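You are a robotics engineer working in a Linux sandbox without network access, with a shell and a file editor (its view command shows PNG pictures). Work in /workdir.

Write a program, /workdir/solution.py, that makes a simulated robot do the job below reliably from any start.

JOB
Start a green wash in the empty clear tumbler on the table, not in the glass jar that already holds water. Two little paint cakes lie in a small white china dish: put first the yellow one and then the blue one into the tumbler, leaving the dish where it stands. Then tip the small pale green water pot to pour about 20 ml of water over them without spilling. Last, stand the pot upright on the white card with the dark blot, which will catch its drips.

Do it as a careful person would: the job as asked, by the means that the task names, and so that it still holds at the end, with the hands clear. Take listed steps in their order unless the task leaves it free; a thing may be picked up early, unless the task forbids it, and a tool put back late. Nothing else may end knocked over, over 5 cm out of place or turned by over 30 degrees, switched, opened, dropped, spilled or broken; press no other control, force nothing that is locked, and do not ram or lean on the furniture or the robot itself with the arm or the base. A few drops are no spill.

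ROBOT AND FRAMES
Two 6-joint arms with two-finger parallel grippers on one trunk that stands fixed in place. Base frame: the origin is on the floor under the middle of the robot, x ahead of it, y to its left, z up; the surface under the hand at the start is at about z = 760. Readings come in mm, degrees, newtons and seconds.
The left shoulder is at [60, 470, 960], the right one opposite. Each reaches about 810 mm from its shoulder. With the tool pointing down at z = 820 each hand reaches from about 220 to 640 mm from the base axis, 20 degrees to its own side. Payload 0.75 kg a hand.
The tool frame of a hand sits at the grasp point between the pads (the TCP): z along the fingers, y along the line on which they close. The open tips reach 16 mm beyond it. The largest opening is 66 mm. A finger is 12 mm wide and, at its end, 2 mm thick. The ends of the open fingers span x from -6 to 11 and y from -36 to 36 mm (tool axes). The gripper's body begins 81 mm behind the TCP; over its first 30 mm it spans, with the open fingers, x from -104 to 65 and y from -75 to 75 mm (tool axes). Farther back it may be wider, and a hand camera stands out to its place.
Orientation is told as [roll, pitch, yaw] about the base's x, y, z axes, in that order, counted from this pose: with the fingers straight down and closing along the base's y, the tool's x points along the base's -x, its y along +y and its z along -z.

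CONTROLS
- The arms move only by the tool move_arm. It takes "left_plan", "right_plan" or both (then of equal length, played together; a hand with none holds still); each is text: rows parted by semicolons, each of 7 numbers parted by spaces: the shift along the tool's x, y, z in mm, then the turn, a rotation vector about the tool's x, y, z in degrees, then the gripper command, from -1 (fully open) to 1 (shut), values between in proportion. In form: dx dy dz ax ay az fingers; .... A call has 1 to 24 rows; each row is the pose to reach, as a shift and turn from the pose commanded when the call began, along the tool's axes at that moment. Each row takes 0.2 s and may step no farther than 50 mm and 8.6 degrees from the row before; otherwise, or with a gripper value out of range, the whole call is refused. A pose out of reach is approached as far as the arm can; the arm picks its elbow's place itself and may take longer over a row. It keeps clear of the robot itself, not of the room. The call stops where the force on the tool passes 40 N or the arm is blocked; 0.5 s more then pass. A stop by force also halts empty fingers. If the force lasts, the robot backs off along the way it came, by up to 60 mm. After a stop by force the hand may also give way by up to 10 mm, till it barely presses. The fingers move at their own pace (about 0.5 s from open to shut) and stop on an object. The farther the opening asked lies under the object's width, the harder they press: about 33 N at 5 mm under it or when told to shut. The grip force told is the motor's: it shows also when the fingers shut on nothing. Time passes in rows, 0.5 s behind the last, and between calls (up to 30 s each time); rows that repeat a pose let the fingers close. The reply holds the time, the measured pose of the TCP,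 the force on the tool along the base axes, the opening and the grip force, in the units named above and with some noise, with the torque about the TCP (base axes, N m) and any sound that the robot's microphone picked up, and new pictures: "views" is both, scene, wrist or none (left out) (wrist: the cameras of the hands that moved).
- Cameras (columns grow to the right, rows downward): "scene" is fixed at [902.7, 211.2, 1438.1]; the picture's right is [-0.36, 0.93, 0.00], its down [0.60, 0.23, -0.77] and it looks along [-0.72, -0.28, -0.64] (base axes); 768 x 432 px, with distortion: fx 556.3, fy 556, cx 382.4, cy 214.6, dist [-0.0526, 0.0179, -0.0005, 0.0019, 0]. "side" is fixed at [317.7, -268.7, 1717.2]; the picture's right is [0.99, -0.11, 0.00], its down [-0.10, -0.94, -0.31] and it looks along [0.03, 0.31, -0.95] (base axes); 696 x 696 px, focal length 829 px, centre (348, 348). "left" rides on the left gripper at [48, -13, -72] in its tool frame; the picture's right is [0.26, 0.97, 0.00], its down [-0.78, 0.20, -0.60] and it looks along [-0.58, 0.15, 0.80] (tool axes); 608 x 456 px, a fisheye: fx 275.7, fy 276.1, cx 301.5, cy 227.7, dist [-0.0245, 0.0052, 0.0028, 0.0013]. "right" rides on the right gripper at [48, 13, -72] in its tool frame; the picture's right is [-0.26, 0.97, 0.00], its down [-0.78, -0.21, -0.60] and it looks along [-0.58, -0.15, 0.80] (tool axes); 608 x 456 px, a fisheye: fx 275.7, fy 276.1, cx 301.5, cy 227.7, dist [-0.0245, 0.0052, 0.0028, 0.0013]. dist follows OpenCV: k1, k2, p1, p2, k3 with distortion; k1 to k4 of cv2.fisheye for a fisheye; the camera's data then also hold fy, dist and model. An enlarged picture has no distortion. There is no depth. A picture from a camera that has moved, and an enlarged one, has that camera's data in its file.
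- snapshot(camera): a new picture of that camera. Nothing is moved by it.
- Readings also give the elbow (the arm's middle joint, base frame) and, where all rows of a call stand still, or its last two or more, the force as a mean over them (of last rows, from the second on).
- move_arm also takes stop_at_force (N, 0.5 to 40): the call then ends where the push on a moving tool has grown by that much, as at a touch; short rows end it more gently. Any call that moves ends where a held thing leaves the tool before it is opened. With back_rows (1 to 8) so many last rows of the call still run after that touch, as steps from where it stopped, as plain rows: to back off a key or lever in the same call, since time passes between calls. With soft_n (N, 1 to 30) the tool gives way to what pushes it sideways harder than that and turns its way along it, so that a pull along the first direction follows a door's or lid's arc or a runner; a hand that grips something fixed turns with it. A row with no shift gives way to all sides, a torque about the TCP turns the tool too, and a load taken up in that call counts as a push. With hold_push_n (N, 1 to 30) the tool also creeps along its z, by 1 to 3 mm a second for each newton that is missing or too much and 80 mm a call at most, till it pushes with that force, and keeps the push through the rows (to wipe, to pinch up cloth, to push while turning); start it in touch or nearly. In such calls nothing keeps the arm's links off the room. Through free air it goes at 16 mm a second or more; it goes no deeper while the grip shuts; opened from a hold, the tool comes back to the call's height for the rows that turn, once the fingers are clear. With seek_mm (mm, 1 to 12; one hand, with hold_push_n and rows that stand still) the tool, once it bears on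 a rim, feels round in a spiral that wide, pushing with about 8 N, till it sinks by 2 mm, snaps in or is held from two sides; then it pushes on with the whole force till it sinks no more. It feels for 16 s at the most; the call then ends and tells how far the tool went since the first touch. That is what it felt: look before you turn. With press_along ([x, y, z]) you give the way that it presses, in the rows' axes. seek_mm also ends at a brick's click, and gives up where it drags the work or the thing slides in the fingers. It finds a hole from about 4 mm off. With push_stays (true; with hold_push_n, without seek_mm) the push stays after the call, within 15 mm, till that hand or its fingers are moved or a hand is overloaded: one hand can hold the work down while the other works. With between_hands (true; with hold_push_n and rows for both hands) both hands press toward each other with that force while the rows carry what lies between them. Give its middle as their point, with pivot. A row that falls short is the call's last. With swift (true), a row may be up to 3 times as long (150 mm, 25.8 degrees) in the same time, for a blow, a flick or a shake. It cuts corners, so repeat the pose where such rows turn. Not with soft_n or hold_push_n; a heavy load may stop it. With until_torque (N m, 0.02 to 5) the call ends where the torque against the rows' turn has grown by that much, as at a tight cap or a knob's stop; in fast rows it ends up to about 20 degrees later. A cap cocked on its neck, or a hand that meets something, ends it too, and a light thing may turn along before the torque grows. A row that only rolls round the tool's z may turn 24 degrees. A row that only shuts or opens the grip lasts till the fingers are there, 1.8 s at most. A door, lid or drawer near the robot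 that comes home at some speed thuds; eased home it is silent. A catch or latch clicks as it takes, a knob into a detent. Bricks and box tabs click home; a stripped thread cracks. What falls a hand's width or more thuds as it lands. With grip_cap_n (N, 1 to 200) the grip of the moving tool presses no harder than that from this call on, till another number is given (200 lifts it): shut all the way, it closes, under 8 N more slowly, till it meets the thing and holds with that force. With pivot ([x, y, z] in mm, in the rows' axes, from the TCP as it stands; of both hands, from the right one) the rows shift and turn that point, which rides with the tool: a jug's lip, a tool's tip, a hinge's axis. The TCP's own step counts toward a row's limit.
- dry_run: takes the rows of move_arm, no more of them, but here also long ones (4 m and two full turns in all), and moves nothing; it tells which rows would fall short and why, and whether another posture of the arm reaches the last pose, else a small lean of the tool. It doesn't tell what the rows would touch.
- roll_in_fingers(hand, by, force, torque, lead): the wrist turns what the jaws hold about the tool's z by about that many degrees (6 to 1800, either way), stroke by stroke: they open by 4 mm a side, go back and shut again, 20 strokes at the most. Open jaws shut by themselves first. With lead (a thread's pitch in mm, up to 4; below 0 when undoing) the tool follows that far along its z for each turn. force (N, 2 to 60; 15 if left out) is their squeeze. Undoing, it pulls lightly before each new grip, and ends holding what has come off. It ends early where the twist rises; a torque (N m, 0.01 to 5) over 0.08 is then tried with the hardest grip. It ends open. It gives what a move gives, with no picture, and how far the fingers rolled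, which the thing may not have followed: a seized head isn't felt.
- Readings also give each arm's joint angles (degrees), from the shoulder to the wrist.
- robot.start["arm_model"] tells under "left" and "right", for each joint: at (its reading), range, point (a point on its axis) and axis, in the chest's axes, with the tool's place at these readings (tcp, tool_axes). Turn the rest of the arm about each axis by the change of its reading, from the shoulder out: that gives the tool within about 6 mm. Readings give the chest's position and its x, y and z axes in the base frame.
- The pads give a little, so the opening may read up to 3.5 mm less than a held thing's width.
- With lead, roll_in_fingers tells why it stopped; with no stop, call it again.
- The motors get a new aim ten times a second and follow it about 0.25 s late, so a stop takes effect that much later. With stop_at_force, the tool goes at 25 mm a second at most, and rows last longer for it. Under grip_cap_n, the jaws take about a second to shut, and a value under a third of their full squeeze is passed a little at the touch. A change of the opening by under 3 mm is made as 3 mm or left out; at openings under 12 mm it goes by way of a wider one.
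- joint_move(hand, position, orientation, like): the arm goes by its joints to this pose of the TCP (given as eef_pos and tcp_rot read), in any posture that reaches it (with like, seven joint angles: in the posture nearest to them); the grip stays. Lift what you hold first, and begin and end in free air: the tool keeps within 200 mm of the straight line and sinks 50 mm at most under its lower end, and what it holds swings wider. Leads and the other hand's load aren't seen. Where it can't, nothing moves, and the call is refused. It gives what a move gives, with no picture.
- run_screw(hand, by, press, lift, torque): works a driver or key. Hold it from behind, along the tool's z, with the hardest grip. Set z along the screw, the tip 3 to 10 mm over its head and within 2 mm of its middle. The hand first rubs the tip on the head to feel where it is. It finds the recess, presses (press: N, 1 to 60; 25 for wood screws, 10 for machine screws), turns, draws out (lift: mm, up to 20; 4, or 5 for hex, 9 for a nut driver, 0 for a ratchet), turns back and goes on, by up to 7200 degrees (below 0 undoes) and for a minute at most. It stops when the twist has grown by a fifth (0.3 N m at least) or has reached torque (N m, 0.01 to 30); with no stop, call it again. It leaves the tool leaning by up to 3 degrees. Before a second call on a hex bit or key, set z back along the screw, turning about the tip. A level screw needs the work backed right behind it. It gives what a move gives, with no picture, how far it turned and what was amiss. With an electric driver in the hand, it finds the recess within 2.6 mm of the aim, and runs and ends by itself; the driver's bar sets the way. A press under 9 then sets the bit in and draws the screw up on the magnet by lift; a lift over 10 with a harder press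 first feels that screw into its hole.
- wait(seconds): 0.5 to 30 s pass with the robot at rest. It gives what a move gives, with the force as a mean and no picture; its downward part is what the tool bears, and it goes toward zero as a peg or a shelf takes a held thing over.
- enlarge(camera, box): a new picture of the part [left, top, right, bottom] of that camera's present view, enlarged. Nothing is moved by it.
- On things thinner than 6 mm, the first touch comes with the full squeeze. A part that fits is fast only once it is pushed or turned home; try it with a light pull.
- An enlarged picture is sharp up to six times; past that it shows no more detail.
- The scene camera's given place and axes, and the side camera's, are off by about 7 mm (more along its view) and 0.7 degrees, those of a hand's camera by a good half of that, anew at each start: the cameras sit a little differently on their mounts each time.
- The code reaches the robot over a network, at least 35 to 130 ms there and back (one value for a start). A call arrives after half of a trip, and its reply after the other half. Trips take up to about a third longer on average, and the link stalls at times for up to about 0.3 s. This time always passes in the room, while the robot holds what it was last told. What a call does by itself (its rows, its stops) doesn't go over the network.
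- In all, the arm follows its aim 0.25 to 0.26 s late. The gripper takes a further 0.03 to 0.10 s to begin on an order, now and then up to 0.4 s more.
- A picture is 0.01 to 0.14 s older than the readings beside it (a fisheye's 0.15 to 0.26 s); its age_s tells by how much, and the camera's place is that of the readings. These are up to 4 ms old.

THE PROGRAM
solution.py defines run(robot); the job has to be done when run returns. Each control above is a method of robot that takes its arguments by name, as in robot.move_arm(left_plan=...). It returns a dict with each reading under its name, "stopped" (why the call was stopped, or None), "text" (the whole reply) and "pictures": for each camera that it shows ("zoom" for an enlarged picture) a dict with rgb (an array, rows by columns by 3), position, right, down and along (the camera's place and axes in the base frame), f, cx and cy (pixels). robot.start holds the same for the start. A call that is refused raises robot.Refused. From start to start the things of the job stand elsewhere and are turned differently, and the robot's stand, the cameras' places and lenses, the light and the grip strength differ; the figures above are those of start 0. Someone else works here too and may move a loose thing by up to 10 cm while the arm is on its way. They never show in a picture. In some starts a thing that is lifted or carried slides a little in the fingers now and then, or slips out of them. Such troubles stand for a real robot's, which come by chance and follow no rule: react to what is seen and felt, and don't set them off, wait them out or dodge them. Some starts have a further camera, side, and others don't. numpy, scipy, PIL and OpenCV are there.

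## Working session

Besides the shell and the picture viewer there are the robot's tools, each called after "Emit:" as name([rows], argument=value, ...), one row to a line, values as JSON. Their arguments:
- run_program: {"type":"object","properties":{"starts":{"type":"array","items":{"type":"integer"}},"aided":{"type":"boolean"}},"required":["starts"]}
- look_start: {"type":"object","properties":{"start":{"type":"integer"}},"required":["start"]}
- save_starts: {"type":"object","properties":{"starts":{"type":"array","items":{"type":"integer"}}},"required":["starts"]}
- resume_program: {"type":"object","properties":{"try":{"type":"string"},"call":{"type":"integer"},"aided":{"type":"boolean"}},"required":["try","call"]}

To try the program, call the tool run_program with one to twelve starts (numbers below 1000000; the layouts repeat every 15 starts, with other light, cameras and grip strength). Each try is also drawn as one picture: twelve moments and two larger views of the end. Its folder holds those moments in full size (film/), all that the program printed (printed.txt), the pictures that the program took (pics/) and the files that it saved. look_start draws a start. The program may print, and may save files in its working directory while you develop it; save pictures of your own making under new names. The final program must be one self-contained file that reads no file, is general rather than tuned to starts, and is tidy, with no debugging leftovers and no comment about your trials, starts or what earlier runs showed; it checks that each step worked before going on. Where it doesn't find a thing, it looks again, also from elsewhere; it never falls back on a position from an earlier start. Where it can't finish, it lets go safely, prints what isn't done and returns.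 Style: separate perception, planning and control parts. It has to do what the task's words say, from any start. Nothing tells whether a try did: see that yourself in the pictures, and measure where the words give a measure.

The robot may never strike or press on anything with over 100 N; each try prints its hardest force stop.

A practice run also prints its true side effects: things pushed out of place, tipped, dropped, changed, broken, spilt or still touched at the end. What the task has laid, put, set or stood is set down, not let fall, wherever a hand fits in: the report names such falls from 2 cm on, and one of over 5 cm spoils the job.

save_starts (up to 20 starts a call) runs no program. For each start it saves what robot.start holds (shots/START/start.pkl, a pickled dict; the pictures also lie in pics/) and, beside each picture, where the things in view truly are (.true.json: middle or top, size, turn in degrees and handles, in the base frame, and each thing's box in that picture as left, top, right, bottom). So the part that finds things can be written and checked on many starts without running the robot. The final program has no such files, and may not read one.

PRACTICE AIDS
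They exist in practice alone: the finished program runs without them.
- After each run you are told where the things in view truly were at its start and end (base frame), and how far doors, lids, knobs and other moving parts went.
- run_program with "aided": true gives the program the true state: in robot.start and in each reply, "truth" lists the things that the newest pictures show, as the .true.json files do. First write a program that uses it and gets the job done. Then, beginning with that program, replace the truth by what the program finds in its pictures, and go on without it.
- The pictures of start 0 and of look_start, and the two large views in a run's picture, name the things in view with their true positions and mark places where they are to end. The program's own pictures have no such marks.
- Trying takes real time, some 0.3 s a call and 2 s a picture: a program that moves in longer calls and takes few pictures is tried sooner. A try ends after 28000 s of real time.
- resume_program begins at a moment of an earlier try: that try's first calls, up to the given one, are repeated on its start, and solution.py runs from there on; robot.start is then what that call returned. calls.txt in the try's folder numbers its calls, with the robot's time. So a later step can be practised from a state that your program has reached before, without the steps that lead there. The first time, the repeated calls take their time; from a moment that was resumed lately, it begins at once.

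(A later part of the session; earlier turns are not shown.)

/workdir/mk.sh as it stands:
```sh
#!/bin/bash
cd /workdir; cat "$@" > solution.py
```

```bash
cd /workdir && cat src/j_plan.py src/k_ctrl.py
```

```text
# ======================================================================================
# Planning: taking a cake and letting it into the tumbler
# ======================================================================================

SIDE_PLAY = 4.0
RELEASE_PLAY = 2.5
WALL_MARGIN = 2.5
HOVER = 22.0
SQUARE, SKEWED = [(0, 0)], list(itertools.product((-12, 0, 12), (-13, 0, 13)))


def grip_risks(cake, other, places, axes, width):
    """Places for the fingertips round a cake, for given tool axes, and the risk of a miss at each."""
    down = unit(axes[:, 1] * axes[2, 1] - UP)
    along = np.cross(axes[:, 1], down)
    half_length, half_height = (np.abs(way @ cake[:3, :3]) @ CAKE_HALF for way in (along, down))
    offset, aside, bite = (grid.ravel() for grid in np.meshgrid(
        np.arange(-11, 11.1, 1.0), np.arange(-1.5, 1.6, 0.75), np.arange(3, 7.1, 0.75)))
    tips = (cake[:3, 3] + offset[:, None] * along + aside[:, None] * axes[:, 1]
            + (bite - half_height)[:, None] * down)
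    shape = np.vstack([finger_corners(width + play, np.arange(0, 25, 4)).reshape(-1, 3) for play in (0, 2 * SIDE_PLAY)])
    points = tips[:, None] + (np.vstack([shape, shape * [1, -1, 1]]) - TIP_MIDDLE) @ axes.T
    margins = [clearance(points, places).min(1) + 2.0, bite - 2.5, half_length - np.abs(offset),
               SIDE_PLAY - np.abs(aside)]
    if other is not None:
        margins.append(cake_distance(other, points).min(1))
    return tips, np.exp(-np.array(margins)).sum(0) + 0.002 * np.abs(offset)


def plan_cake_grip(model, cake, other, places, skews):
    """The tool pose in which to shut the fingers on a cake and the cake's width between them, or None.

    A skew turns the line on which the fingers close away from the cake's own: (about the vertical, upward).
    """
    options = []
    for axis in np.flatnonzero(np.abs(cake[2, :3]) < 0.65):
        width = 2 * CAKE_HALF[axis]
        hand = hand_points(width + 2 * SIDE_PLAY)
        hand = hand[hand[:, 2] < -15]
        for sign, roll, (twist, rise), slant in itertools.product((1, -1), (0.0, 0.5), skews, range(-30, 31, 6)):
            closing = unit(about_z(twist) @ (sign * cake[:3, axis] * [1, 1, 1 - roll]) + UP * np.radians(rise))
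            forward = turn(closing * slant) @ unit(closing * closing[2] - UP)
            axes = np.c_[np.cross(closing, forward), closing, forward]
            grip = tool_at(cake[:3, 3], axes)
            path = model.trace(straight(grip, grip @ pose(-UP * HOVER), shifted(grip, UP * 110), step=30), margin=3)
            if path is None or least_clearance([grip], hand, places) < -3:
                continue
            tips, risks = grip_risks(cake, other, places, axes, width)
            grip = tool_at(tips[risks.argmin()], axes)
            cost = (risks.min() + 0.2 * discomfort(path) + 0.002 * abs(slant) + 0.1 * roll + 0.15 * (width > 20)
                    + 0.02 * (abs(twist) + abs(rise)))
            if cost < 6 and least_clearance([grip, grip @ pose(-UP * HOVER)], hand, places) > 6:
                options.append((cost, grip, width))
    return min(options, key=lambda option: option[0])[1:] if options else None


def lies_on(upper, lower):
    """Whether one cake rests on the other."""
    surface = apply(upper, box_points(-CAKE_HALF, CAKE_HALF, 2))
    return upper[2, 3] > lower[2, 3] + 3 and cake_distance(lower, surface).min() < 3


def cake_in_hand(tool, cake):
    """A gripped cake on the tool, squared up by the pads: its pose, with z as it was upward, and its corners."""
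    held = inverse(tool) @ cake
    across = held[:3, np.abs(held[1, :3]).argmax()]
    held = pose(held[:3, 3] * [1, 0, 1], swing_to(across, [0, np.sign(across[1]), 0]) @ held[:3, :3])
    upward = np.abs(cake[2, :3]).argmax()
    return pose(held[:3, 3], swing_to(UP, held[:3, upward] * np.sign(cake[2, upward]))), apply(held, CAKE_CORNERS)


def deepest_entry(xy, axes, points):
    """The pose with these axes that brings the points, which ride on the tool, deepest into the tumbler."""
    rim = TUMBLER_INSIDE[-1, 1]
    offsets = (np.indices((25, 25)).reshape(2, -1).T - 12) * 1.25
    entries = np.c_[offsets, np.full(len(offsets), rim)]
    shape = (points - TIP_MIDDLE) @ axes.T
    depth = np.full(len(entries), -20.0)
    for step in 48 * 0.5 ** np.arange(8):
        at = (entries + (depth + step)[:, None] * axes[:, 2])[:, None] + shape
        wall = radius_at(TUMBLER_INSIDE, at[..., 2]) - np.hypot(at[..., 0], at[..., 1])
        depth += step * (np.maximum(at[..., 2] - rim, wall).min(1) > WALL_MARGIN)
    best = depth.argmax()
    return tool_at(on_table(xy) + entries[best] + depth[best] * axes[:, 2], axes)


def backed_out(tool, points, height):
    """The pose drawn back along the fingers till all the points that ride on it are at the height."""
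    return tool @ pose(UP * (height - apply(tool, points)[:, 2].min()) / tool[2, 2])


def plan_release(model, like, held, width, places):
    """The lowest pose in the tumbler in which the fingers can still open. Held: the cake's corners on the tool."""
    xy, gap = places["tumbler"], width + 2 * RELEASE_PLAY
    fingers = finger_corners(gap, np.arange(0, 70, 2.5))[:, 2:].reshape(-1, 3)
    points = np.vstack([fingers, fingers * [1, -1, 1], held])
    options = []
    for spin in (0, 90, -90, 150, -150):
        for slant in range(0, 52, 3):
            axes = slanted(model.radial(xy), slant, spin)
            if model.joints(tool_at(on_table(xy, TUMBLER_HEIGHT) + 20 * axes[:, 2], axes), margin=2) is None:
                continue
            tool = deepest_entry(xy, axes, points)
            path = model.trace(straight(tool, backed_out(tool, points, TRAVEL_Z), step=20), margin=3)
            if path is not None and least_clearance([tool], BODY, places) > 5:
                fall = apply(tool, held)[:, 2].mean() - TABLE_Z - TUMBLER_INSIDE[0, 1]
                options.append((fall + 2 * discomfort(path) + abs(spin) / 60 + abs(path[0, 5] - like[5]) / 200, tool))
                break
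    if not options:
        raise Trouble("the tumbler is out of reach")
    return min(options, key=lambda option: option[0])[1]


# ======================================================================================
# Planning: taking, tipping and standing the pot
# ======================================================================================

POT_WIDTH = 2 * POT_OUTSIDE[:, 0].max()
POT_GRIPS = ((41.0, 27.0), (46.0, 31.0), (35.0, 25.0))
LIP_OVERHANG, STANDOFF, RIM_MARGIN = 14.0, 82.0, 10.0


def pot_in_hand(slant, height):
    """The pot's pose on a tool that takes its belly aslant, with the hand camera above its mouth."""
    return inverse(pose([-3.0, 0.0, height], slanted(0, slant, 180)))


def laden_points(held):
    return np.vstack([hand_points(POT_WIDTH), apply(held, POT_POINTS)])


def upright_axes(held, azimuth, tilt=0.0, side=1, lean=0.0):
    """Tool axes, facing the azimuth, at which the held pot is tilted by so much.

    The tilt comes mostly from a roll of the wrist to one side; a share of it, the lean, flattens the tool.
    """
    own = angle_between(held[:3, 2], -UP)
    slant = own + lean * tilt
    s, t = np.radians([own, slant])
    roll = np.arccos(np.clip((np.cos(np.radians(tilt)) - np.cos(s) * np.cos(t)) / (np.sin(s) * np.sin(t)), -1, 1))
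    return slanted(azimuth, slant, 180 - azimuth_of(held[:3, 2]) + side * np.degrees(roll))


def standing_tool(held, foot, azimuth):
    """The tool pose at which the held pot stands upright with its foot at a point."""
    axes = upright_axes(held, azimuth)
    return pose(foot - axes @ held[:3, 3], axes)


def standing_options(model, held, foot, places):
    """(cost, azimuth, tool pose) for the ways in which a hand can be at a standing pot."""
    hand, options = hand_points(FULL_GAP), []
    for azimuth in model.radial(foot) + np.arange(-120, 121, 8):
        tool = standing_tool(held, foot, azimuth)
        path = model.trace(straight(tool, raised(tool, hand), step=25), margin=3)
        if path is not None:
            room = least_clearance([tool], hand, without(places, "pot"))
            if room > 7:
                options.append((discomfort(path) + np.exp((7 - room) / 6), azimuth, tool))
    return sorted(options, key=lambda option: option[0])


def lip_of(pot):
    """The lowest point of a tilted pot's lip, and the level way that the water runs off it."""
    low = unit(-pot[2, :3] * [1, 1, 0])
    return apply(pot, POT_OUTSIDE[-1, 0] * low + POT_MOUTH[1] * UP), unit(pot[:3, 2] * [1, 1, 0])


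def pouring_tools(held, xy, style, tilts):
    """Tool poses for these tilts, as low as the tumbler's rim allows.

    The upright pot is beside the tumbler. Before any water runs its lip is past the tumbler's
    middle, because the water clings to the lip and curls back under the pot.
    """
    azimuth, side, lean = style
    points, tools = laden_points(held), []
    for tilt in tilts:
        lip, way = lip_of(pose(np.zeros(3), upright_axes(held, azimuth, max(tilt, 1.0), side, lean)) @ held)
        aim = on_table(xy) + LIP_OVERHANG * way - np.interp(tilt, [0, 34], [STANDOFF, 0]) * heading(azimuth)
        tool = pose(aim - lip, upright_axes(held, azimuth, tilt, side, lean))
        at = apply(tool, points) - on_table(xy)
        beside = np.maximum(np.hypot(at[:, 0], at[:, 1]) - TUMBLER_OUTSIDE[-1, 0] - RIM_MARGIN, 0)
        tools.append(shifted(tool, UP * np.max(TUMBLER_OUTSIDE[-1, 1] + RIM_MARGIN - 0.7 * beside - at[:, 2])))
    return tools


def stream_clearance(tool, held):
    """How far the hand stays from the falling water."""
    lip, way = lip_of(tool @ held)
    at = apply(tool, hand_points(POT_WIDTH)) - lip
    at = at[at[:, 2] < 3] * [1, 1, 0]
    return np.linalg.norm(at - np.clip(at @ way, 0, 10)[:, None] * way, axis=1).min(initial=50.0)


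def pouring_options(model, held, places, tilt):
    """(cost, style, tool pose with the pot upright) for the ways in which an arm can tip the pot so far."""
    xy, tilts, options = places["tumbler"], np.linspace(0, tilt + 3, 12), []
    for side, lean in itertools.product((1, -1), (0.0, 0.08, 0.16, 0.24)):
        facing_x = pouring_tools(held, xy, (0.0, side, lean), tilts)
        if tilt_of(facing_x[-1] @ held) < tilt + 2 or min(stream_clearance(tool, held) for tool in facing_x[7:]) < 10:
            continue
        fall = np.mean([lip_of(tool @ held)[0][2] for tool in facing_x[7:]]) - TABLE_Z - TUMBLER_HEIGHT
        for azimuth in model.radial(xy) + np.arange(-96, 97, 8):
            about_tumbler = pose(on_table(xy), about_z(azimuth)) @ pose(-on_table(xy))
            tools = [about_tumbler @ tool for tool in facing_x]
            path = model.trace(tools, margin=3)
            if path is not None and least_clearance(tools[::2], BODY, without(places, "pot")) > 8:
                options.append((discomfort(path) + fall / 30, (azimuth, side, lean), tools[0]))
    return sorted(options, key=lambda option: option[0])


def plan_carry(model, held, start, goal, places):
    """(cost, postures) that take the pot, nearly upright and as low as may be, to over or under a tool pose."""
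    points = laden_points(held)
    for height in (CARRY_Z, TRAVEL_Z):
        ends = [model.joints(at_height(tool, points, height), margin=-2) for tool in (start, goal)]
        if any(q is None for q in ends):
            continue
        tools = [at_height(model.tool(q), points, height) for q in np.linspace(*ends, 11)]
        tilt = max(tilt_of(tool @ held) for tool in tools[1:])
        if tilt < 20 and least_clearance(tools, points, without(places, "pot")) > 11:
            path = model.trace(straight(start, *tools, step=20), margin=-4)
            if path is not None:
                return tilt / 30 + (height - CARRY_Z) / 100, path
    return None


def next_option(model, held, start, options, places):
    """(cost, choice, tool pose, postures) of the best of the options that the pot can be carried to, or None."""
    best = None
    for cost, choice, goal in options:
        if best is not None and cost > best[0]:
            break
        carry = plan_carry(model, held, start, goal, places)
        if carry is not None and (best is None or cost + carry[0] < best[0]):
            best = (cost + carry[0], choice, goal, carry[1])
    return best


def plan_pot_grip(model, places, tilt, to_card):
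    """(cost, pot on the tool, azimuth) of the best grip for a pour to this tilt and the card, as asked, or None."""
    best = None
    for rank, grip in enumerate(POT_GRIPS):
        held = pot_in_hand(*grip)
        stages = [pouring_options(model, held, places, tilt)] if tilt else []
        if to_card:
            stages.append(standing_options(model, held, on_table(places["card"], CARD_THICKNESS), places))
        if not all(stages):
            continue
        for cost, azimuth, tool in standing_options(model, held, on_table(places["pot"]), places):
            cost += 0.3 * rank
            if best is not None and cost + sum(options[0][0] for options in stages) > best[0]:
                break
            for options in stages:
                step = next_option(model, held, tool, options, places)
                if step is None:
                    break
                cost, tool = cost + step[0], step[2]
            else:
                best = (cost, held, azimuth) if best is None or cost < best[0] else best
    return best


# ======================================================================================
# Control
# ======================================================================================

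ROW_MM, ROW_DEGREES, ROW_SECONDS, MOST_ROWS = 49.0, 8.4, 0.2, 24
LEARNT_MISS = np.array([4, 4, 4, 0.8, 0.8, 0.8])
PARKING = np.array([260.0, 480.0, 1045.0])


class Servo:
    """Brings one soft-jointed arm to joint angles, as its motors read them.

    A joint stands still till its command leads it by some angle. The commands allow for this
    friction, for the sag under the arm's weight, and for a bias that is learnt from every move.
    """

    def __init__(self, robot, side):
        self.robot, self.side = robot, side
        self.linkage = Linkage(robot.start, side)
        self.reading = robot.start
        self.gap = FULL_GAP
        self.bias = np.zeros(6)
        self.command = self.command_for(self.joints)

    def read(self, name):
        return self.reading[f"{self.side}_{name}"]

    @property
    def read_pose(self):
        axes = Rotation.from_euler("xyz", self.read("tcp_rot"), degrees=True).as_matrix() @ TOOL_DOWN
        return pose(self.read("eef_pos"), axes)

    @property
    def joints(self):
        rough = self.linkage.from_reading(self.read("joint angles"))
        fine = self.linkage.joints(self.read_pose, margin=-15)
        return fine if fine is not None and np.abs(fine - rough).max() < 1 else rough

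    def command_for(self, q, way=0):
        """The commanded pose under which joints that move in these directions (-1, 0 or 1) come to q."""
        stretch = (self.linkage.distance(self.linkage.wrist(q)) - 450) / 100
        friction = np.array([0.12, 1.1 + 0.14 * stretch, 0.45, 0.07, 0.16, 0.07])
        sag = np.array([0, -1.19 - 0.3 * stretch, -0.22, 0, -0.12, 0])
        return nudged(self.linkage.tool(q + sag + friction * way), self.bias)

    def send(self, commands, **options):
        """Plays commanded poses, a row or more for each. Returns whether they ran to their end."""
        tools = [self.command]
        for tool in commands:
            last = tools[-1]
            count = int(np.max(np.divide(pose_gap(last, tool), (ROW_MM, ROW_DEGREES)))) + 1
            tools += [blend(last, tool, k / count) for k in range(1, count + 1)]
        for first in range(1, len(tools), MOST_ROWS):
            steps = [inverse(tools[first - 1]) @ tool for tool in tools[first:first + MOST_ROWS]]
            rows = [[*step[:3, 3], *turn_of(step[:3, :3]), 1 - 2 * self.gap / FULL_GAP] for step in steps]
            plan = ";".join(" ".join(f"{n:.3f}" for n in row) for row in rows)
            self.reading = self.robot.move_arm(**{f"{self.side}_plan": plan}, **options)
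            if self.reading["stopped"]:
                self.command = self.command_for(self.joints)
                return False
        self.command = tools[-1]
        return True

    def play(self, path, **options):
        """Plays joint angles, one set a row, and learns from where the arm comes to rest."""
        commands, anchor, way = [], self.joints, np.zeros(6)
        for q in path:
            moved = np.abs(q - anchor) > 0.06
            way, anchor = np.where(moved, np.sign(q - anchor), way), np.where(moved, q, anchor)
            commands.append(self.command_for(q, way))
        if not self.send(commands + commands[-1:], **options):
            return False
        wanted, reached = self.linkage.tool(path[-1]), self.read_pose
        miss = np.r_[wanted[:3, 3] - reached[:3, 3], turn_of(wanted[:3, :3] @ reached[:3, :3].T)]
        self.bias += 0.5 * np.clip(miss, -LEARNT_MISS, LEARNT_MISS)
        return True

    def follow(self, path, pace=200.0, turn_pace=35.0, **options):
        """Moves through joint waypoints, starting and ending softly. Paces are the highest speeds a second."""
        path = np.vstack([self.joints, path])
        path = np.vstack([np.linspace(a, b, int(np.abs(b - a).max() / 2) + 1, endpoint=False)
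                          for a, b in zip(path, path[1:])] + [path[-1]])
        tools = [self.linkage.tool(q) for q in path]
        gaps = np.array([pose_gap(a, b) for a, b in zip(tools, tools[1:])])
        seconds = np.maximum(np.max(gaps / [pace, turn_pace], axis=1), np.abs(np.diff(path, axis=0)).max(1) / 50)
        clock = np.r_[0, np.cumsum(seconds + 1e-6)]
        rows = max(2, int(np.ceil(1.5 * clock[-1] / ROW_SECONDS)))
        calls = -(-rows // (MOST_ROWS - 2))
        part = np.linspace(0, 1, -(-rows // calls) + 1)[1:]
        for call in range(calls):
            times = (call + part * part * (3 - 2 * part)) * clock[-1] / calls
            if not self.play(np.array([np.interp(times, clock, q) for q in path.T]).T, **options):
                return False
        return True

    def relax(self, rows=1, **options):
        """Takes the strain off the joints, so that they don't creep on."""
        return self.send([self.command_for(self.joints)] * rows, **options)


class Arm(Servo):
    """An arm that knows where its tool truly is, by locating its hand camera on the table map."""

    def __init__(self, robot, side):
        super().__init__(robot, side)
        self.view = View(robot.start, side)
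        self.view.balance()
        self.mount = self.told_mount = inverse(self.read_pose) @ self.view.told
        self.model = self.linkage
        self.outward = np.array([1, np.sign(self.linkage.shoulder[1]), 1])
        self.table = None
        self.located = False
        self.parked = False
        self.held, self.load, self.least_gap = None, np.zeros((0, 3)), 0.0

    @property
    def pose(self):
        return self.model.tool(self.joints)

    @property
    def points(self):
        """Points on the hand and on what it holds, in the tool frame."""
        return np.vstack([hand_points(self.read("finger_gap")), self.load])

    @property
    def holding(self):
        return self.gap == 0 and self.read("finger_gap") > self.least_gap

    def calibrate(self, views):
        """Finds how the camera sits on the hand, from its views with open fingers."""
        self.mount = calibrate_mount(views, self.told_mount)
        for view in views:
            view.pose = view.told @ inverse(self.told_mount) @ self.mount
            view.hidden = hand_shadow(view, view.pose @ inverse(self.mount), FULL_GAP)

    def believe(self, view):
        """Corrects the arm's model by a view whose true pose is known."""
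        self.model = self.linkage.corrected(view.told @ inverse(self.told_mount), view.pose @ inverse(self.mount))

    def look(self):
        """A view from the hand at rest, located on the table map where that can be done."""
        self.relax(rows=2, views="wrist")
        view = View(self.reading, self.side)
        view.pose, view.gain = self.pose @ self.mount, self.view.gain
        view.hidden = hand_shadow(view, self.pose, self.read("finger_gap"))
        if len(self.load):
            view.hidden |= shadow(view, self.pose, [self.load])
        view.balance()
        self.view = view
        self.located = self.table is not None and (self.table.locate(view) or self.table.locate(view, search=70))
        if self.located:
            self.believe(view)
        return view

    def enlarge(self, point, radius, view=None):
        """An enlarged view of what lies round a point of a camera's last view; by default that of the hand's."""
        view = view or self.view
        half = max(radius / view.mm_per_pixel(point), 40)
        middle = np.clip(view.project(point), 10, view.size - 10)
        box = np.r_[np.maximum(middle - half, 0), np.minimum(middle + half, view.size)]
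        zoom = View(self.robot.enlarge(camera=view.camera, box=[int(n) for n in box]), "zoom")
        zoom.pose, zoom.gain = view.pose @ inverse(view.told) @ zoom.told, view.gain
        zoom.hidden = hand_shadow(zoom, self.view.pose @ inverse(self.mount), self.read("finger_gap"))
        return zoom

    def move(self, path, pace, turn_pace):
        if path is None:
            raise Trouble(f"a pose is out of the {self.side} arm's reach")
        self.parked = False
        if not self.follow(path, pace, turn_pace):
            raise Trouble(f"the {self.side} arm was stopped: {self.reading['stopped']}")

    def travel(self, q):
        """Swings to a posture, high above the things on the table."""
        path = None if q is None else route(self.model, self.joints, q, self.points)
        self.move(path, *((150, 35) if self.holding else (230, 40)))

    def glide(self, *tools, pace=100.0, turn_pace=30.0):
        """Moves the tool along straight lines through the poses."""
        self.move(self.model.trace(straight(self.pose, *tools), margin=-4), pace, turn_pace)

    def settle(self, tool, tolerance, tries=3):
        """Corrects the tool's pose till the fingertips are within the tolerance, or the tries are used up."""
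        for _ in range(tries):
            if np.linalg.norm(apply(tool, TIP_MIDDLE) - apply(self.pose, TIP_MIDDLE)) < tolerance:
                return
            self.glide(tool, pace=50)

    def rise(self, back=0.0):
        """Draws the hand back along its fingers by so much, and then up to the travel height."""
        if apply(self.pose, self.points)[:, 2].min() > TRAVEL_Z - 10:
            return
        drawn = self.pose @ pose(-UP * back)
        path = self.model.trace(straight(self.pose, drawn, raised(drawn, self.points)), margin=-4)
        if path is None:
            path = [self.joints]
            while apply(self.model.tool(path[-1]), self.points)[:, 2].min() < TRAVEL_Z:
                path.append(path[-1] - np.eye(6)[1])
        self.move(path, 100, 30)

    def park(self):
        """Takes the hand aside, out of the other's way and of the cameras' sight of the things."""
        if not self.parked:
            self.rise()
            self.travel(overhead(self.model, PARKING * self.outward))
            self.parked = True

    def shut(self, force):
        """Shuts the fingers and returns the gap that is left."""
        self.gap = 0.0
        self.send([self.command] * 6, grip_cap_n=force)
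        return self.read("finger_gap")

    def lower(self, rest):
        """Lowers what the hand holds gently, to a little under the pose in which it rests."""
        self.glide(shifted(rest, UP * 6), pace=60)
        self.settle(shifted(rest, UP * 6), 1.5)
        self.glide(shifted(rest, -UP * 2), pace=15)

    def open(self, gap=FULL_GAP):
        self.gap, self.held, self.load = gap, None, self.load[:0]
        self.send([self.command] * 4)
```

```bash
cd /workdir && cat src/m_bench.py src/n_cakes.py
```

```text
# ======================================================================================
# The job: looking, and what all steps share
# ======================================================================================

ATTEMPTS = 12
SHUT_GAP = 1.2
BETWEEN_ARMS = np.array([390.0, 0.0])
LOOKOUTS = np.array([[330.0, 285.0, 1045.0], [400.0, 155.0, 945.0]])
FURTHER_LOOKOUTS = np.array([[300.0, 30.0, 980.0], [470.0, 60.0, 1000.0], [470.0, 300.0, 1020.0]])


class Bench:
    """The two arms, of which one works at a time, and what they know of the table."""

    def __init__(self, robot):
        self.robot = robot
        self.arms = [Arm(robot, side) for side in ("left", "right")]
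        self.room = None
        self.in_hand = None
        self.last_known = {}

    @property
    def places(self):
        return self.room.places

    def use(self, arm):
        if arm is not self.arm:
            self.arm.park()
        self.arm = arm
        return arm

    def use_nearest(self, *points):
        return self.use(min(self.arms, key=lambda arm: max(arm.linkage.distance(point) for point in points)))

    def attempt(self, step):
        """Runs a step, and again from what is then seen for as long as it runs into trouble."""
        unseen, searched = [], False
        for left in reversed(range(ATTEMPTS)):
            try:
                if left < ATTEMPTS - 1:
                    self.recover()
                if len(unseen) == 2 and not searched:
                    searched = True
                    self.search(set(unseen))
                return step()
            except Trouble as trouble:
                if isinstance(trouble, Unseen):
                    unseen.append(trouble.name)
                if not left or len(unseen) > 4:
                    raise
                print(f"Trying again: {trouble}.")

    def recover(self):
        """Opens the working hand and brings it back to the travel height, unless it holds something."""
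        arm = self.arm
        arm.relax(rows=2)
        if self.in_hand == "pot" and not arm.holding and arm.read("finger_gap") > SHUT_GAP:
            self.stand_caught_pot()
        if self.in_hand and not arm.holding:
            self.let_go(arm.read("finger_gap") + 18)
        if not self.in_hand:
            arm.rise(back=20)
            arm.open()

    def stand_caught_pot(self):
        """Sets down a pot that has been caught by its wall as it slipped: it hangs askew and would topple."""
        arm, views = self.arm, self.look(everywhere=True)
        pot = fit_caught_pot([arm.enlarge(apply(arm.pose, TIP_MIDDLE), 75, view) for view in views], arm.pose)
        if pot is not None:
            held = inverse(arm.pose) @ pot
            self.take("pot", held, apply(held, POT_POINTS), SHUT_GAP)
            self.set_back(views)

    def take(self, name, held, load, least_gap):
        """Notes what the hand holds, its pose and points on the tool, and the gap under which it is lost."""
        self.in_hand, self.arm.held, self.arm.load, self.arm.least_gap = name, held, load, least_gap
        self.places.pop(name, None)

    def let_go(self, gap):
        """Opens the fingers, and notes where the thing has left them."""
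        xy = (self.arm.pose @ self.arm.held)[:2, 3]
        (self.places if self.in_hand in FINDERS else self.last_known)[self.in_hand] = xy
        self.in_hand = None
        self.arm.open(gap)

    def check_held(self):
        if not self.arm.holding:
            raise Trouble(f"the {self.in_hand} has slipped from the fingers")

    def set_down(self, views, near=None):
        """Sets what the hand holds on a free place that the views show near a point, or near the hand."""
        arm = self.arm
        near = arm.pose[:2, 3] if near is None else near
        *way, rest = plan_set_down(arm.model, arm.pose, arm.held, arm.load, bare_spots(views, near), near, self.places)
        arm.glide(way[0], pace=40)
        self.check_held()
        arm.glide(way[1], pace=70)
        self.check()
        self.check_held()
        self.leave_at(rest)

    def set_back(self, views):
        """Levels what the hand holds and sets it down: right where it is if there is room, or else nearby."""
        arm = self.arm
        level = tool_at(apply(arm.pose, TIP_MIDDLE), level_axes(arm.pose, arm.held))
        rest = at_height(level, arm.load, TABLE_Z)
        way = straight(shifted(rest, UP * 10), shifted(rest, UP * TUMBLER_HEIGHT))
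        points = np.vstack([hand_points(self.release_gap), arm.load])
        if arm.model.trace(way) is None or least_clearance(way, points, self.places) < 7:
            return self.set_down(views)
        arm.glide(level, pace=40, turn_pace=20)
        self.leave_at(rest)

    @property
    def release_gap(self):
        return min(self.arm.read("finger_gap") + 22, FULL_GAP)

    def leave_at(self, rest):
        self.arm.lower(rest)
        self.let_go(self.release_gap)
        self.arm.rise()
        self.arm.open()

    def withdraw(self):
        """Ends with both hands empty and clear of the things."""
        self.recover()
        if self.in_hand:
            self.set_down(self.look(everywhere=True))
        self.arm.park()

    def survey(self):
        """Maps the table from all cameras and finds the dish, the tumbler, the pot and the card."""
        by_hand = []
        for arm in self.arms:
            self.arm, views = arm, [arm.view]
            for tips in LOOKOUTS:
                arm.travel(overhead(arm.model, tips * arm.outward))
                views.insert(0, arm.look())
            arm.park()
            arm.calibrate(views)
            by_hand.append(views)
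        self.room = Room(self.robot, by_hand)
        for arm, views in zip(self.arms, by_hand):
            arm.table = self.room.table
            arm.believe(views[0])
        missing = self.room.find(self.room.first_views, FINDERS)
        if missing:
            self.search(missing)

    def look_around(self):
        """Views of the whole table, from places of their own."""
        if self.in_hand:
            self.set_down(self.look(everywhere=True))
        views = []
        for arm in self.arms:
            self.use(arm)
            for tips in FURTHER_LOOKOUTS:
                arm.travel(overhead(arm.model, tips * arm.outward))
                views.append(arm.look())
        self.arm.park()
        return views + self.room.fixed_views()

    def search(self, names):
        missing = self.room.find(self.look_around(), names)
        if missing:
            raise Trouble(f"the {' and the '.join(missing)} could not be found")

    def look(self, everywhere=False):
        """Looks with the working hand, or with the fixed cameras too, and notes what has been moved."""
        views = [self.arm.look()] + (self.room.fixed_views() if everywhere else [])
        self.room.refresh(views)
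        return views

    def check(self, everywhere=False):
        """Looks, and calls for a new plan if a thing has been moved, from or to near the hand."""
        before = dict(self.places)
        views = self.look(everywhere)
        for name, xy in self.places.items():
            near = np.linalg.norm([xy, before[name]] - self.arm.pose[:2, 3], axis=1).min() < 220
            if near and np.any(xy != before[name]):
                raise Trouble(f"the {name} has been moved")
        return views

    def hover(self, xy, back):
        """Goes to the travel height, with the fingertips so far short of a place."""
        model = self.arm.model
        self.arm.travel(overhead(model, on_table(xy, TRAVEL_Z - TABLE_Z) - back * heading(model.radial(xy))))

    def measure(self, name, fit):
        """Fits a thing in the hand's last view, from its known place or else from where that view shows it.

        The fit takes a place and gives the thing's measured place and what else it has found, or None.
        """
        found = fit(self.places[name])
        if found is None:
            xy, _ = self.room.sight(name, [self.arm.view])
            found = None if xy is None else fit(xy)
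        if found is None:
            raise Unseen(name)
        known, self.places[name] = self.places[name], found[0]
        if np.linalg.norm(found[0] - known) > 15:
            raise Trouble(f"the {name} has been moved")
        return found[1:]

    def measure_tumbler(self):
        def fit(near):
            xy, _, support = fit_rim(self.arm.view, dark_line, near, TUMBLER_RADIUS, TUMBLER_HEIGHT)
            return (xy,) if support > 0.4 else None

        self.measure("tumbler", fit)


# ======================================================================================
# The job: the cakes
# ======================================================================================

CAKE_GRIP, CAKE_LEAST_GAP = 15.0, 5.5
DEEP_REACH = 690.0


class Cakes:
    """Puts the cakes into the tumbler."""

    def __init__(self, bench):
        self.bench = bench
        self.decoys = []

    def put_in(self, colour):
        """Takes a cake from wherever it lies and lets it into the tumbler.

        A cake that lies on it is set aside first. If only the other arm reaches deep into
        the tumbler, the cake is passed to it by way of the table.
        """
        bench, name = self.bench, f"{colour} cake"
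        if bench.in_hand is None:
            spot = self.seek(colour)
            if spot is not None and np.linalg.norm(spot - bench.places["tumbler"]) < TUMBLER_OUTSIDE[-1, 0]:
                if self.in_tumbler(colour):
                    return
            views = self.pick(colour, spot)
        else:
            views = bench.look(everywhere=True)
        if bench.in_hand != name:
            bench.set_down(views)
            views = self.pick(colour, self.seek(colour))
        if bench.in_hand == name and self.for_other_arm():
            bench.set_down(views, near=BETWEEN_ARMS)
            self.pick(colour, self.seek(colour))
        if bench.in_hand != name:
            raise Trouble(f"the {name} is still covered")
        self.release()
        if not self.in_tumbler(colour):
            raise Trouble(f"the {name} is not seen in the tumbler")

    def for_other_arm(self):
        reaches = {arm: arm.linkage.distance(self.bench.places["tumbler"]) for arm in self.bench.arms}
        return reaches[self.bench.arm] > max(DEEP_REACH, min(reaches.values()) + 20)

    def seek(self, colour):
        """The likeliest place of a cake that has been in the fingers; None for one that lies in the dish."""
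        bench = self.bench
        near = bench.last_known.get(f"{colour} cake")
        if near is None:
            return None
        for back in (45, 130, -40, None):
            if back is None:
                views = bench.look_around()
            else:
                bench.hover(near, back)
                views = bench.look(everywhere=True)
            for spot in cake_spots(views, colour, near):
                if all(np.linalg.norm(spot - decoy) > 20 for decoy in self.decoys):
                    return spot if np.linalg.norm(spot - bench.places["dish"]) > DISH_RADIUS else None
        self.decoys = []
        raise Trouble(f"the {colour} cake is not found")

    def measure_dish(self):
        """Measures the dish in the hand's last view and returns an enlarged view of it."""
        bench = self.bench

        def fit(near):
            zoom = bench.arm.enlarge(on_table(near, 12), 52)
            xy, radius, support = fit_rim(zoom, white_edge, near, DISH_RADIUS, DISH_HEIGHT)
            return (xy, zoom, radius, support) if support > 0.45 else None

        zoom, radius, support = bench.measure("dish", fit)
        if not bench.room.scaled and support > 0.7:
            bench.room.rescale(zoom, radius)
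            bench.look()
            return self.measure_dish()
        return zoom

    def close_view(self, spot):
        """An enlarged view of the dish, or of a spot on the table, from the hand's last view."""
        bench = self.bench
        if not bench.arm.located:
            raise Trouble("the hand's place is not sure")
        if spot is None:
            return self.measure_dish()
        zoom = bench.arm.enlarge(on_table(spot, 5), 45)
        dish = np.vstack([circle(*ring) for ring in DISH_OUTLINE])
        zoom.hidden |= shadow(zoom, pose(on_table(bench.places["dish"])), [dish])
        return zoom

    def measure(self, zooms, colour, spot):
        """The poses of a cake and of the other one, if that lies by it."""
        near = on_table(self.bench.places["dish"], 12) if spot is None else on_table(spot, 5)
        cake = fit_cake(zooms, colour, near)
        if cake is None or cake[2, 3] < TABLE_Z + 1:
            self.bench.last_known.setdefault(f"{colour} cake", near[:2])
            if spot is not None:
                self.decoys.append(spot)
            raise Trouble(f"the {colour} cake is not made out")
        return cake, fit_cake(zooms, OTHER_COLOUR[colour], near)

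    def pick(self, colour, spot):
        """Takes hold of a cake, or of the other if that lies on it. Returns views of the table round it."""
        bench = self.bench
        bench.use_nearest(bench.places["dish"] if spot is None else spot, bench.places["tumbler"])
        zooms = []
        for back, look in ((55, bench.look), (-15, bench.check)):
            bench.hover(bench.places["dish"] if spot is None else spot, back)
            views = look(everywhere=bool(zooms))
            zooms.append(self.close_view(spot))
        cake, other = self.measure(zooms, colour, spot)
        if other is not None and lies_on(other, cake):
            colour, cake, other = OTHER_COLOUR[colour], other, cake
        arm, grip, width = self.choose_grip(cake, other)
        arm.gap = width + 24
        arm.travel(arm.model.joints(raised(grip, arm.points), margin=-4))
        bench.check()
        arm.glide(grip @ pose(-UP * HOVER))
        bench.check()
        cake, other = self.measure(zooms + [self.close_view(spot)], colour, spot)
        if other is not None and lies_on(other, cake):
            raise Trouble(f"the {colour} cake is covered")
        self.grip(colour, cake, other, grip[:3, :3], width)
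        return views

    def choose_grip(self, cake, other):
        """The arm, its pose and the cake's width: for a square grip if either arm has room, else a skewed one."""
        bench = self.bench
        for skews, arm in itertools.product((SQUARE, SKEWED), sorted(bench.arms, key=lambda arm: arm is not bench.arm)):
            if plan := plan_cake_grip(arm.model, cake, other, bench.places, skews):
                return bench.use(arm), *plan
        raise Trouble("the fingers find no room to take the cake")

    def grip(self, colour, cake, other, axes, width):
        bench, arm = self.bench, self.bench.arm
        tips, risks = grip_risks(cake, other, bench.places, axes, width)
        grip = tool_at(tips[risks.argmin()], axes)
        arm.gap = width + 2 * SIDE_PLAY
        arm.glide(grip @ pose(-UP * 9), pace=50)
        arm.settle(grip @ pose(-UP * 9), 1.2)
        arm.glide(grip, pace=30)
        arm.settle(grip, 1.0, tries=1)
        if not width - 4.5 < arm.shut(CAKE_GRIP) < width + 3:
            arm.open(width + 2 * SIDE_PLAY)
            raise Trouble(f"the fingers missed the {colour} cake")
        bench.take(f"{colour} cake", *cake_in_hand(arm.pose, cake), CAKE_LEAST_GAP)
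        arm.glide(shifted(arm.pose, UP * 15), pace=25)
        bench.check_held()

    def release(self):
        """Reaches into the tumbler as deep as the fingers go and opens them there."""
        bench, arm = self.bench, self.bench.arm
        width = np.ptp(arm.load[:, 1])
        lowest = np.vstack([finger_points(width, [0, 20]), arm.load])
        arm.rise()
        bench.check_held()
        for height in (TRAVEL_Z, TABLE_Z + TUMBLER_HEIGHT + 9):
            planned = bench.places["tumbler"]
            inside = plan_release(arm.model, arm.joints, arm.load, width, bench.places)
            hover = backed_out(inside, lowest, height)
            if height == TRAVEL_Z:
                arm.travel(arm.model.joints(hover, margin=-4))
            else:
                arm.glide(hover, pace=60)
            bench.check_held()
            bench.check(everywhere=height == TRAVEL_Z)
            bench.measure_tumbler()
        shift = np.r_[bench.places["tumbler"] - planned, 0]
        inside = shifted(inside, shift)
        arm.glide(inside @ pose(-UP * 14), pace=50)
        arm.settle(inside @ pose(-UP * 14), 2.0, tries=2)
        arm.glide(inside, pace=30)
        bench.let_go(width + 2 * RELEASE_PLAY)
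        arm.glide(shifted(hover, shift), pace=60)
        arm.rise()
        arm.open()

    def in_tumbler(self, colour):
        bench = self.bench
        for back in (0, 60):
            bench.hover(bench.places["tumbler"], back)
            bench.look()
            bench.measure_tumbler()
            floor = on_table(bench.places["tumbler"], TUMBLER_INSIDE[0, 1] + 6)
            if paint_within(bench.arm.enlarge(floor, 50), colour, floor, TUMBLER_INSIDE[0, 0] - 4) > 60:
                return True
        return False
```

```bash
cd /workdir && cat src/o_pot.py src/p_run.py; cat dev/dbg.py; cat v/n.sh
```

```text
# ======================================================================================
# The job: the pot
# ======================================================================================

DOSE, DOSE_SLACK = 20.0, 2.8
HELD_BACK, HELD_BACK_RANGE = 4.0, (2.0, 7.5)
POT_GRIP, POT_LEAST_GAP = 200.0, 22.0


class Pot:
    """Pours from the pot and stands it on the card. Water is counted in millilitres."""

    def __init__(self, bench):
        self.bench = bench
        self.fill = 0.0
        self.held_back = HELD_BACK
        self.steepest = 0.0
        self.seat = None
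        self.stood = False

    @property
    def poured(self):
        return max(self.fill - water_kept(self.steepest) - self.held_back, 0.0)

    def tilt_for(self, amount):
        """The tilt at which so much has run in all. Surface tension holds some water back above the lip."""
        return tilt_that_keeps(self.fill - amount - self.held_back)

    def measure_standing(self):
        """Measures the standing pot in the hand's last view. Returns an enlarged view of it and its pose."""
        def fit(near):
            zoom = self.bench.arm.enlarge(on_table(near, 35), 45)
            pot, support = fit_standing_pot(zoom, near)
            return (pot[:2, 3], zoom, pot) if support > 0.4 else None

        return self.bench.measure("pot", fit)

    def inspect(self, back=50):
        """Looks at the standing pot from above. Returns the views, an enlarged one of it and its pose."""
        self.bench.hover(self.bench.places["pot"], back)
        return self.bench.look(everywhere=True), *self.measure_standing()

    def measure_held(self):
        """Measures how the pot sits in the fingers. Returns an enlarged view of it and its pose."""
        bench, arm = self.bench, self.bench.arm
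        bench.check_held()
        tool = arm.view.pose @ inverse(arm.mount)
        zoom = arm.enlarge(apply(tool @ arm.held, UP * 50), 32)
        pot, support = fit_pot(zoom, tool @ arm.held, seat=tool @ self.seat)
        if self.slid or support < 0.4:
            pot, support = max((pot, support), fit_slid_pot(zoom, tool @ self.seat), key=lambda fit: fit[1])
        if support < 0.3:
            raise Trouble("the pot is not made out in the fingers")
        self.hold(inverse(tool) @ pot)
        return zoom, pot

    def hold(self, held):
        self.bench.take("pot", held, apply(held, POT_POINTS), POT_LEAST_GAP)

    @property
    def slid(self):
        """Whether the fingertips have come off the belly of the held pot."""
        arm = self.bench.arm
        tips = apply(inverse(arm.held), TIP_MIDDLE)
        return arm.read("finger_gap") < POT_WIDTH - 5.5 or tips[2] > POT_OUTSIDE[2, 1] - 3

    def check_grip(self, views):
        """Measures the held pot. One that has slid is set down, to be taken anew."""
        self.measure_held()
        if self.slid:
            self.bench.set_back(views)
            raise Trouble("the pot has slid too far in the fingers")

    def level_standing(self):
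        self.bench.use_nearest(self.bench.places["pot"])
        for back in (50, 75, 30):
            _, zoom, pot = self.inspect(back)
            water = water_left(zoom, pot)
            if water is not None:
                return water
        raise Trouble("the water in the pot is not seen")

    def level_held(self):
        self.bench.arm.look()
        zoom, pot = self.measure_held()
        return water_left(zoom, pot) if tilt_of(pot) < 15 else None

    def gauge(self):
        """Reads the level in the pot: before a pour it tells the fill, and after one what the lip has held back."""
        if self.poured:
            water = self.level_held() if self.bench.in_hand else self.level_standing()
            if water is not None:
                self.held_back = np.clip(water - water_kept(self.steepest), *HELD_BACK_RANGE)
        elif not self.fill:
            self.fill = self.level_standing()

    def pick(self, tilt=None):
        """Takes the standing pot, with the arm and the grip that serve for most of what is left to do.

        That is a pour to this tilt, if any, and then standing it on the card. A pot that has
        been in the fingers before is looked at first, because its place is only roughly known.
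        """
        bench = self.bench
        if self.seat is not None:
            self.inspect()
        for uses in ((tilt, True), (tilt, False), (None, False)):
            plans = [(plan, arm) for arm in bench.arms if (plan := plan_pot_grip(arm.model, bench.places, *uses))]
            if plans:
                break
        else:
            raise Trouble("the pot is out of reach")
        (_, held, azimuth), arm = min(plans, key=lambda pair: pair[0][0])
        bench.use(arm)

        def grip(above):
            return standing_tool(held, on_table(bench.places["pot"], above), azimuth)

        arm.travel(arm.model.joints(grip(TRAVEL_Z - TABLE_Z), margin=-4))
        for above in (45, 0):
            bench.check(everywhere=above > 0)
            self.measure_standing()
            arm.glide(grip(above), pace=70)
        arm.settle(grip(0), 1.5)
        if abs(arm.shut(POT_GRIP) - POT_WIDTH + 1.5) > 3.5:
            arm.open()
            raise Trouble("the fingers missed the pot")
        self.seat, self.stood = inverse(arm.pose) @ grip(0) @ held, False
        self.hold(self.seat)
        arm.glide(at_height(arm.pose, arm.points, CARRY_Z), pace=60)

    def carry(self, options, goal):
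        """Carries the pot, upright, to the best of the options and returns it.

        If there is none, the pot is set down where either arm can take it anew.
        """
        bench, arm = self.bench, self.bench.arm
        views = bench.look(everywhere=True)
        self.check_grip(views)
        choice = next_option(arm.model, arm.held, arm.pose, options(), bench.places)
        if choice is None:
            bench.set_down(views, near=BETWEEN_ARMS)
            raise Trouble(f"the {goal} is out of reach with this grip")
        arm.move(choice[3], 100, 30)
        return choice[1]

    def tip(self, style, end):
        """Tips the held pot, briskly enough for the water to come free of it."""
        arm = self.bench.arm
        start = tilt_of(arm.pose @ arm.held)
        tilts = np.linspace(start, end, int(abs(end - start) / 4) + 2)[1:]
        tools = pouring_tools(arm.held, self.bench.places["tumbler"], style, tilts)
        if tilt_of(tools[-1] @ arm.held) < end - 1:
            raise Trouble("the pot has turned too far in the fingers")
        arm.glide(*tools, pace=70, turn_pace=28)

    def aim(self):
        """Measures the tumbler and the held pot anew."""
        self.bench.check()
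        self.bench.measure_tumbler()
        self.measure_held()
        if self.slid:
            raise Trouble("the pot has slid too far in the fingers")

    def pour_once(self):
        """Carries the pot to the tumbler, tips it till the dose should have run, and rights it again."""
        bench, arm = self.bench, self.bench.arm
        style = self.carry(lambda: pouring_options(arm.model, arm.held, bench.places, self.tilt_for(DOSE)), "tumbler")
        self.check_grip(bench.check(everywhere=True))
        self.tip(style, 0)
        self.aim()
        self.tip(style, self.tilt_for(self.poured) - 14)
        try:
            self.aim()
            self.tip(style, self.tilt_for(DOSE))
            bench.robot.wait(seconds=3)
            arm.look()
            self.measure_held()
        finally:
            self.steepest = max(self.steepest, tilt_of(arm.pose @ arm.held))
            if arm.holding:
                self.tip(style, 0)

    def pour(self):
        """Pours till the level in the pot tells that the dose has run."""
        for left in reversed(range(4)):
            self.gauge()
            if self.poured > DOSE - DOSE_SLACK:
                return
            if not left:
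                raise Trouble(f"only {self.poured:.0f} ml have run")
            if self.bench.in_hand is None:
                self.pick(self.tilt_for(DOSE))
            self.pour_once()

    def measure_card(self, views):
        xy, angle, support = fit_card(views, self.bench.places["card"])
        if support < 0.55:
            raise Unseen("card")
        self.bench.places["card"] = xy
        return angle

    def stand(self):
        """Stands the held pot in the middle of the card."""
        bench, arm = self.bench, self.bench.arm

        def middle():
            return on_table(bench.places["card"], CARD_THICKNESS)

        azimuth = self.carry(lambda: standing_options(arm.model, arm.held, middle(), bench.places), "card")
        for height in (15, 0):
            self.measure_card(bench.check(everywhere=True))
            self.measure_held()
            rest = standing_tool(arm.held, middle(), azimuth)
            if height:
                arm.glide(shifted(rest, UP * height), pace=70)
        arm.lower(rest)
        self.stood = True
        bench.let_go(FULL_GAP)
        arm.rise()

    def put_on_card(self):
        if self.stood and self.on_card():
            return
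        if self.bench.in_hand is None:
            self.pick()
        self.stand()
        if not self.on_card():
            raise Trouble("the pot does not stand well on the card")

    def on_card(self):
        views, _, pot = self.inspect()
        angle = self.measure_card(views)
        offset = (pot[:2, 3] - self.bench.places["card"]) @ about_z(angle)[:2, :2]
        return np.all(np.abs(offset) < CARD_SIZE / 2 - 25)


# ======================================================================================
# The job: all of it
# ======================================================================================

def run(robot):
    bench = Bench(robot)
    cakes, pot = Cakes(bench), Pot(bench)
    steps = {"find the things": bench.survey,
             "put the yellow cake into the tumbler": lambda: cakes.put_in("yellow"),
             "put the blue cake into the tumbler": lambda: cakes.put_in("blue"),
             "pour the water": pot.pour,
             "stand the pot on the card": pot.put_on_card,
             "take the hands away": bench.withdraw}
    for number, step in enumerate(steps.values()):
        try:
            bench.attempt(step)
        except (Trouble, robot.Refused) as trouble:
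            print(f"Not done: {'; '.join(list(steps)[number:])} ({trouble}).")
            try:
                bench.attempt(bench.withdraw)
            except (Trouble, robot.Refused) as trouble:
                print(f"The hand could not be taken away ({trouble}).")
            return
    print(f"Done: both cakes and about {pot.poured:.0f} ml of water are in the tumbler, and the pot is on the card.")

import pickle,time,traceback
np.set_printoptions(suppress=True,precision=2,linewidth=200)
LOG=[];MOVES=[];NOTES=[];STAGE=['']
def keep(tag,view,**k):
    d=dict(view.__dict__); d['hidden']=None if view.hidden is None else np.packbits(view.hidden); LOG.append(dict(tag=tag,view=d,stage=STAGE[0],n=len(MOVES),**k))
def say(*a): NOTES.append(f'[{len(MOVES)}/{len(LOG)}] '+' '.join(str(np.round(x,2)) if isinstance(x,(float,np.floating,np.ndarray)) else str(x) for x in a))
def wrap(owner,name,after):
    g=globals(); f=getattr(owner,name) if owner else g[name]
    def w(*a,**k):
        r=f(*a,**k); after(r,*a,**k); return r
    setattr(owner,name,w) if owner else g.__setitem__(name,w)
_send=Servo.send
def _logged(self,commands,**o):
    b=self.joints; c0=self.command.copy(); t0=self.reading['clock']; r=_send(self,commands,**o)
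    MOVES.append(dict(side=self.side,stage=STAGE[0],before=b,c0=c0,cmds=np.array(commands),after=self.joints,t0=t0,t=self.reading['clock'],stopped=self.reading['stopped'],F=self.read('wrist_force'),gap=self.read('finger_gap'),pose=self.pose,text=self.reading['text'],truth=self.reading.get('truth')))
    if self.reading['stopped']: say('STOP',self.reading['stopped'])
    for line in self.reading['text'].split('\n'):
        if 'sound' in line or 'hear' in line: say('SOUND',line[:150])
    return r
Servo.send=_logged
wrap(Arm,'look',lambda r,a:(keep('look',r,side=a.side,located=a.located,tool=a.pose,truth=a.reading.get('truth')),a.table is not None and not a.located and say('NOT LOCATED',getattr(r,'info',0))))
wrap(Arm,"enlarge",lambda r,a,*x:keep("zoom",r,side=a.side,tool=a.pose,gap=a.read("finger_gap")))
wrap(Room,'fixed_views',lambda r,*x:[keep('fixed',v) for v in r])
wrap(Room,'find',lambda r,room,*v:say('find',r,room.places))
wrap(Room,'rescale',lambda r,room,v,rad:say('rescale',rad))
wrap(Arm,'shut',lambda r,a,f:say('shut',r,'tips',apply(a.pose,TIP_MIDDLE)))
wrap(Arm,'open',lambda r,a,*g:say('open',a.read('finger_gap'),'tips',apply(a.pose,TIP_MIDDLE)))
wrap(Arm,'glide',lambda r,a,*t,**k:say('glide',apply(t[-1],TIP_MIDDLE),'miss',apply(a.pose,TIP_MIDDLE)-apply(t[-1],TIP_MIDDLE),pose_gap(a.pose,t[-1])[1],'F',a.read('wrist_force')))
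wrap(None,'fit_rim',lambda r,v,e,*x:say('rim',e.__name__,*r))
wrap(None,'fit_card',lambda r,*x:say('card',*r))
wrap(None,'fit_pot',lambda r,v,g,**k:say('pot',r[0][:3,3],'tilt',tilt_of(r[0]),'sup',r[1],'from guess',(inverse(g)@r[0])[:3,3],angle_between(g[:3,2],r[0][:3,2])))
wrap(None,'water_left',lambda r,v,p:say('level',r,getattr(v,'info',0)))
wrap(None,'fit_cake',lambda r,v,c,*x:say('cake',c,None if r is None else f'{r[:3,3]} long {r[:3,0]} up {r[:3,2]}',getattr(v[0],'info',0)))
wrap(None,'paint_within',lambda r,v,c,*x:say('paint',c,r))
wrap(None,'plan_cake_grip',lambda r,*x:r and say('plan grip',apply(r[0],TIP_MIDDLE),'x',r[0][:3,0],'z',r[0][:3,2],r[1]))
wrap(None,'plan_release',lambda r,*x:say('plan release',apply(r,TIP_MIDDLE),'x',r[:3,0],'z',r[:3,2]))
wrap(Bench,'recover',lambda r,*x:say('RECOVERED'))
_att=Bench.attempt
def _attempt(self,step):
    STAGE[0]=step.__name__; say('=====',STAGE[0],'clock',self.arm.reading['clock'],'cpu',time.process_time()); return _att(self,step)
Bench.attempt=_attempt
wrap(None,'plan_set_down',lambda r,*x:say('plan set down',*[apply(t,TIP_MIDDLE) for t in r]))
wrap(None,'cake_spots',lambda r,v,c,n:say('spots',c,r))
wrap(Pot,'tip',lambda r,p,st,e:say('tip',st,'to',e,'got',tilt_of(p.bench.arm.pose@p.bench.arm.held),'lip',lip_of(p.bench.arm.pose@p.bench.arm.held)[0],'clock',p.bench.arm.reading['clock']))
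wrap(Pot,'gauge',lambda r,p:p.poured and say('POURED',p.poured,'fill',p.fill,'tilt',p.steepest,'hb',p.held_back))
wrap(None,'fit_caught_pot',lambda r,v,t:say('CAUGHT',None if r is None else (r[:3,3],r[:3,2],round(tilt_of(r),1))))
_ref=Room.refresh
def _refresh(self,views):
    b=dict(self.places); _ref(self,views)
    for n in b:
        if np.any(b[n]!=self.places[n]): say('MOVED',n,b[n],self.places[n])
Room.refresh=_refresh
_init=Trouble.__init__
def _ti(self,*a): _init(self,*a); say('TROUBLE',*a)
Trouble.__init__=_ti
def dump(**k):
    pickle.dump((LOG,dict(k,moves=MOVES)),open('log.pkl','wb')); open('notes.txt','w').write('\n'.join(NOTES)+'\n')
_run=run
def run(robot):
    try: _run(robot)
    finally: dump()
#!/bin/bash
# brief notes of a run: v/n.sh RUN [start]
for d in /workdir/runs/$1_start${2:-*}; do echo "$(basename $d) $(grep -E "level|POURED|TROUBLE|MOVED|STOP|SOUND|NOT LOC|INJECT" $d/notes.txt | sed 's/np.float..//g; s/ (array.*//; s/ wanted.*//' | cut -c1-80 | head -${3:-16} | tr '\n' ';')"; done
```

```bash
cd /workdir && cp -r src old/src_052 && ./mk.sh src/*.py dev/dbg.py && python -c "import solution"
```

```text
(no output)
```

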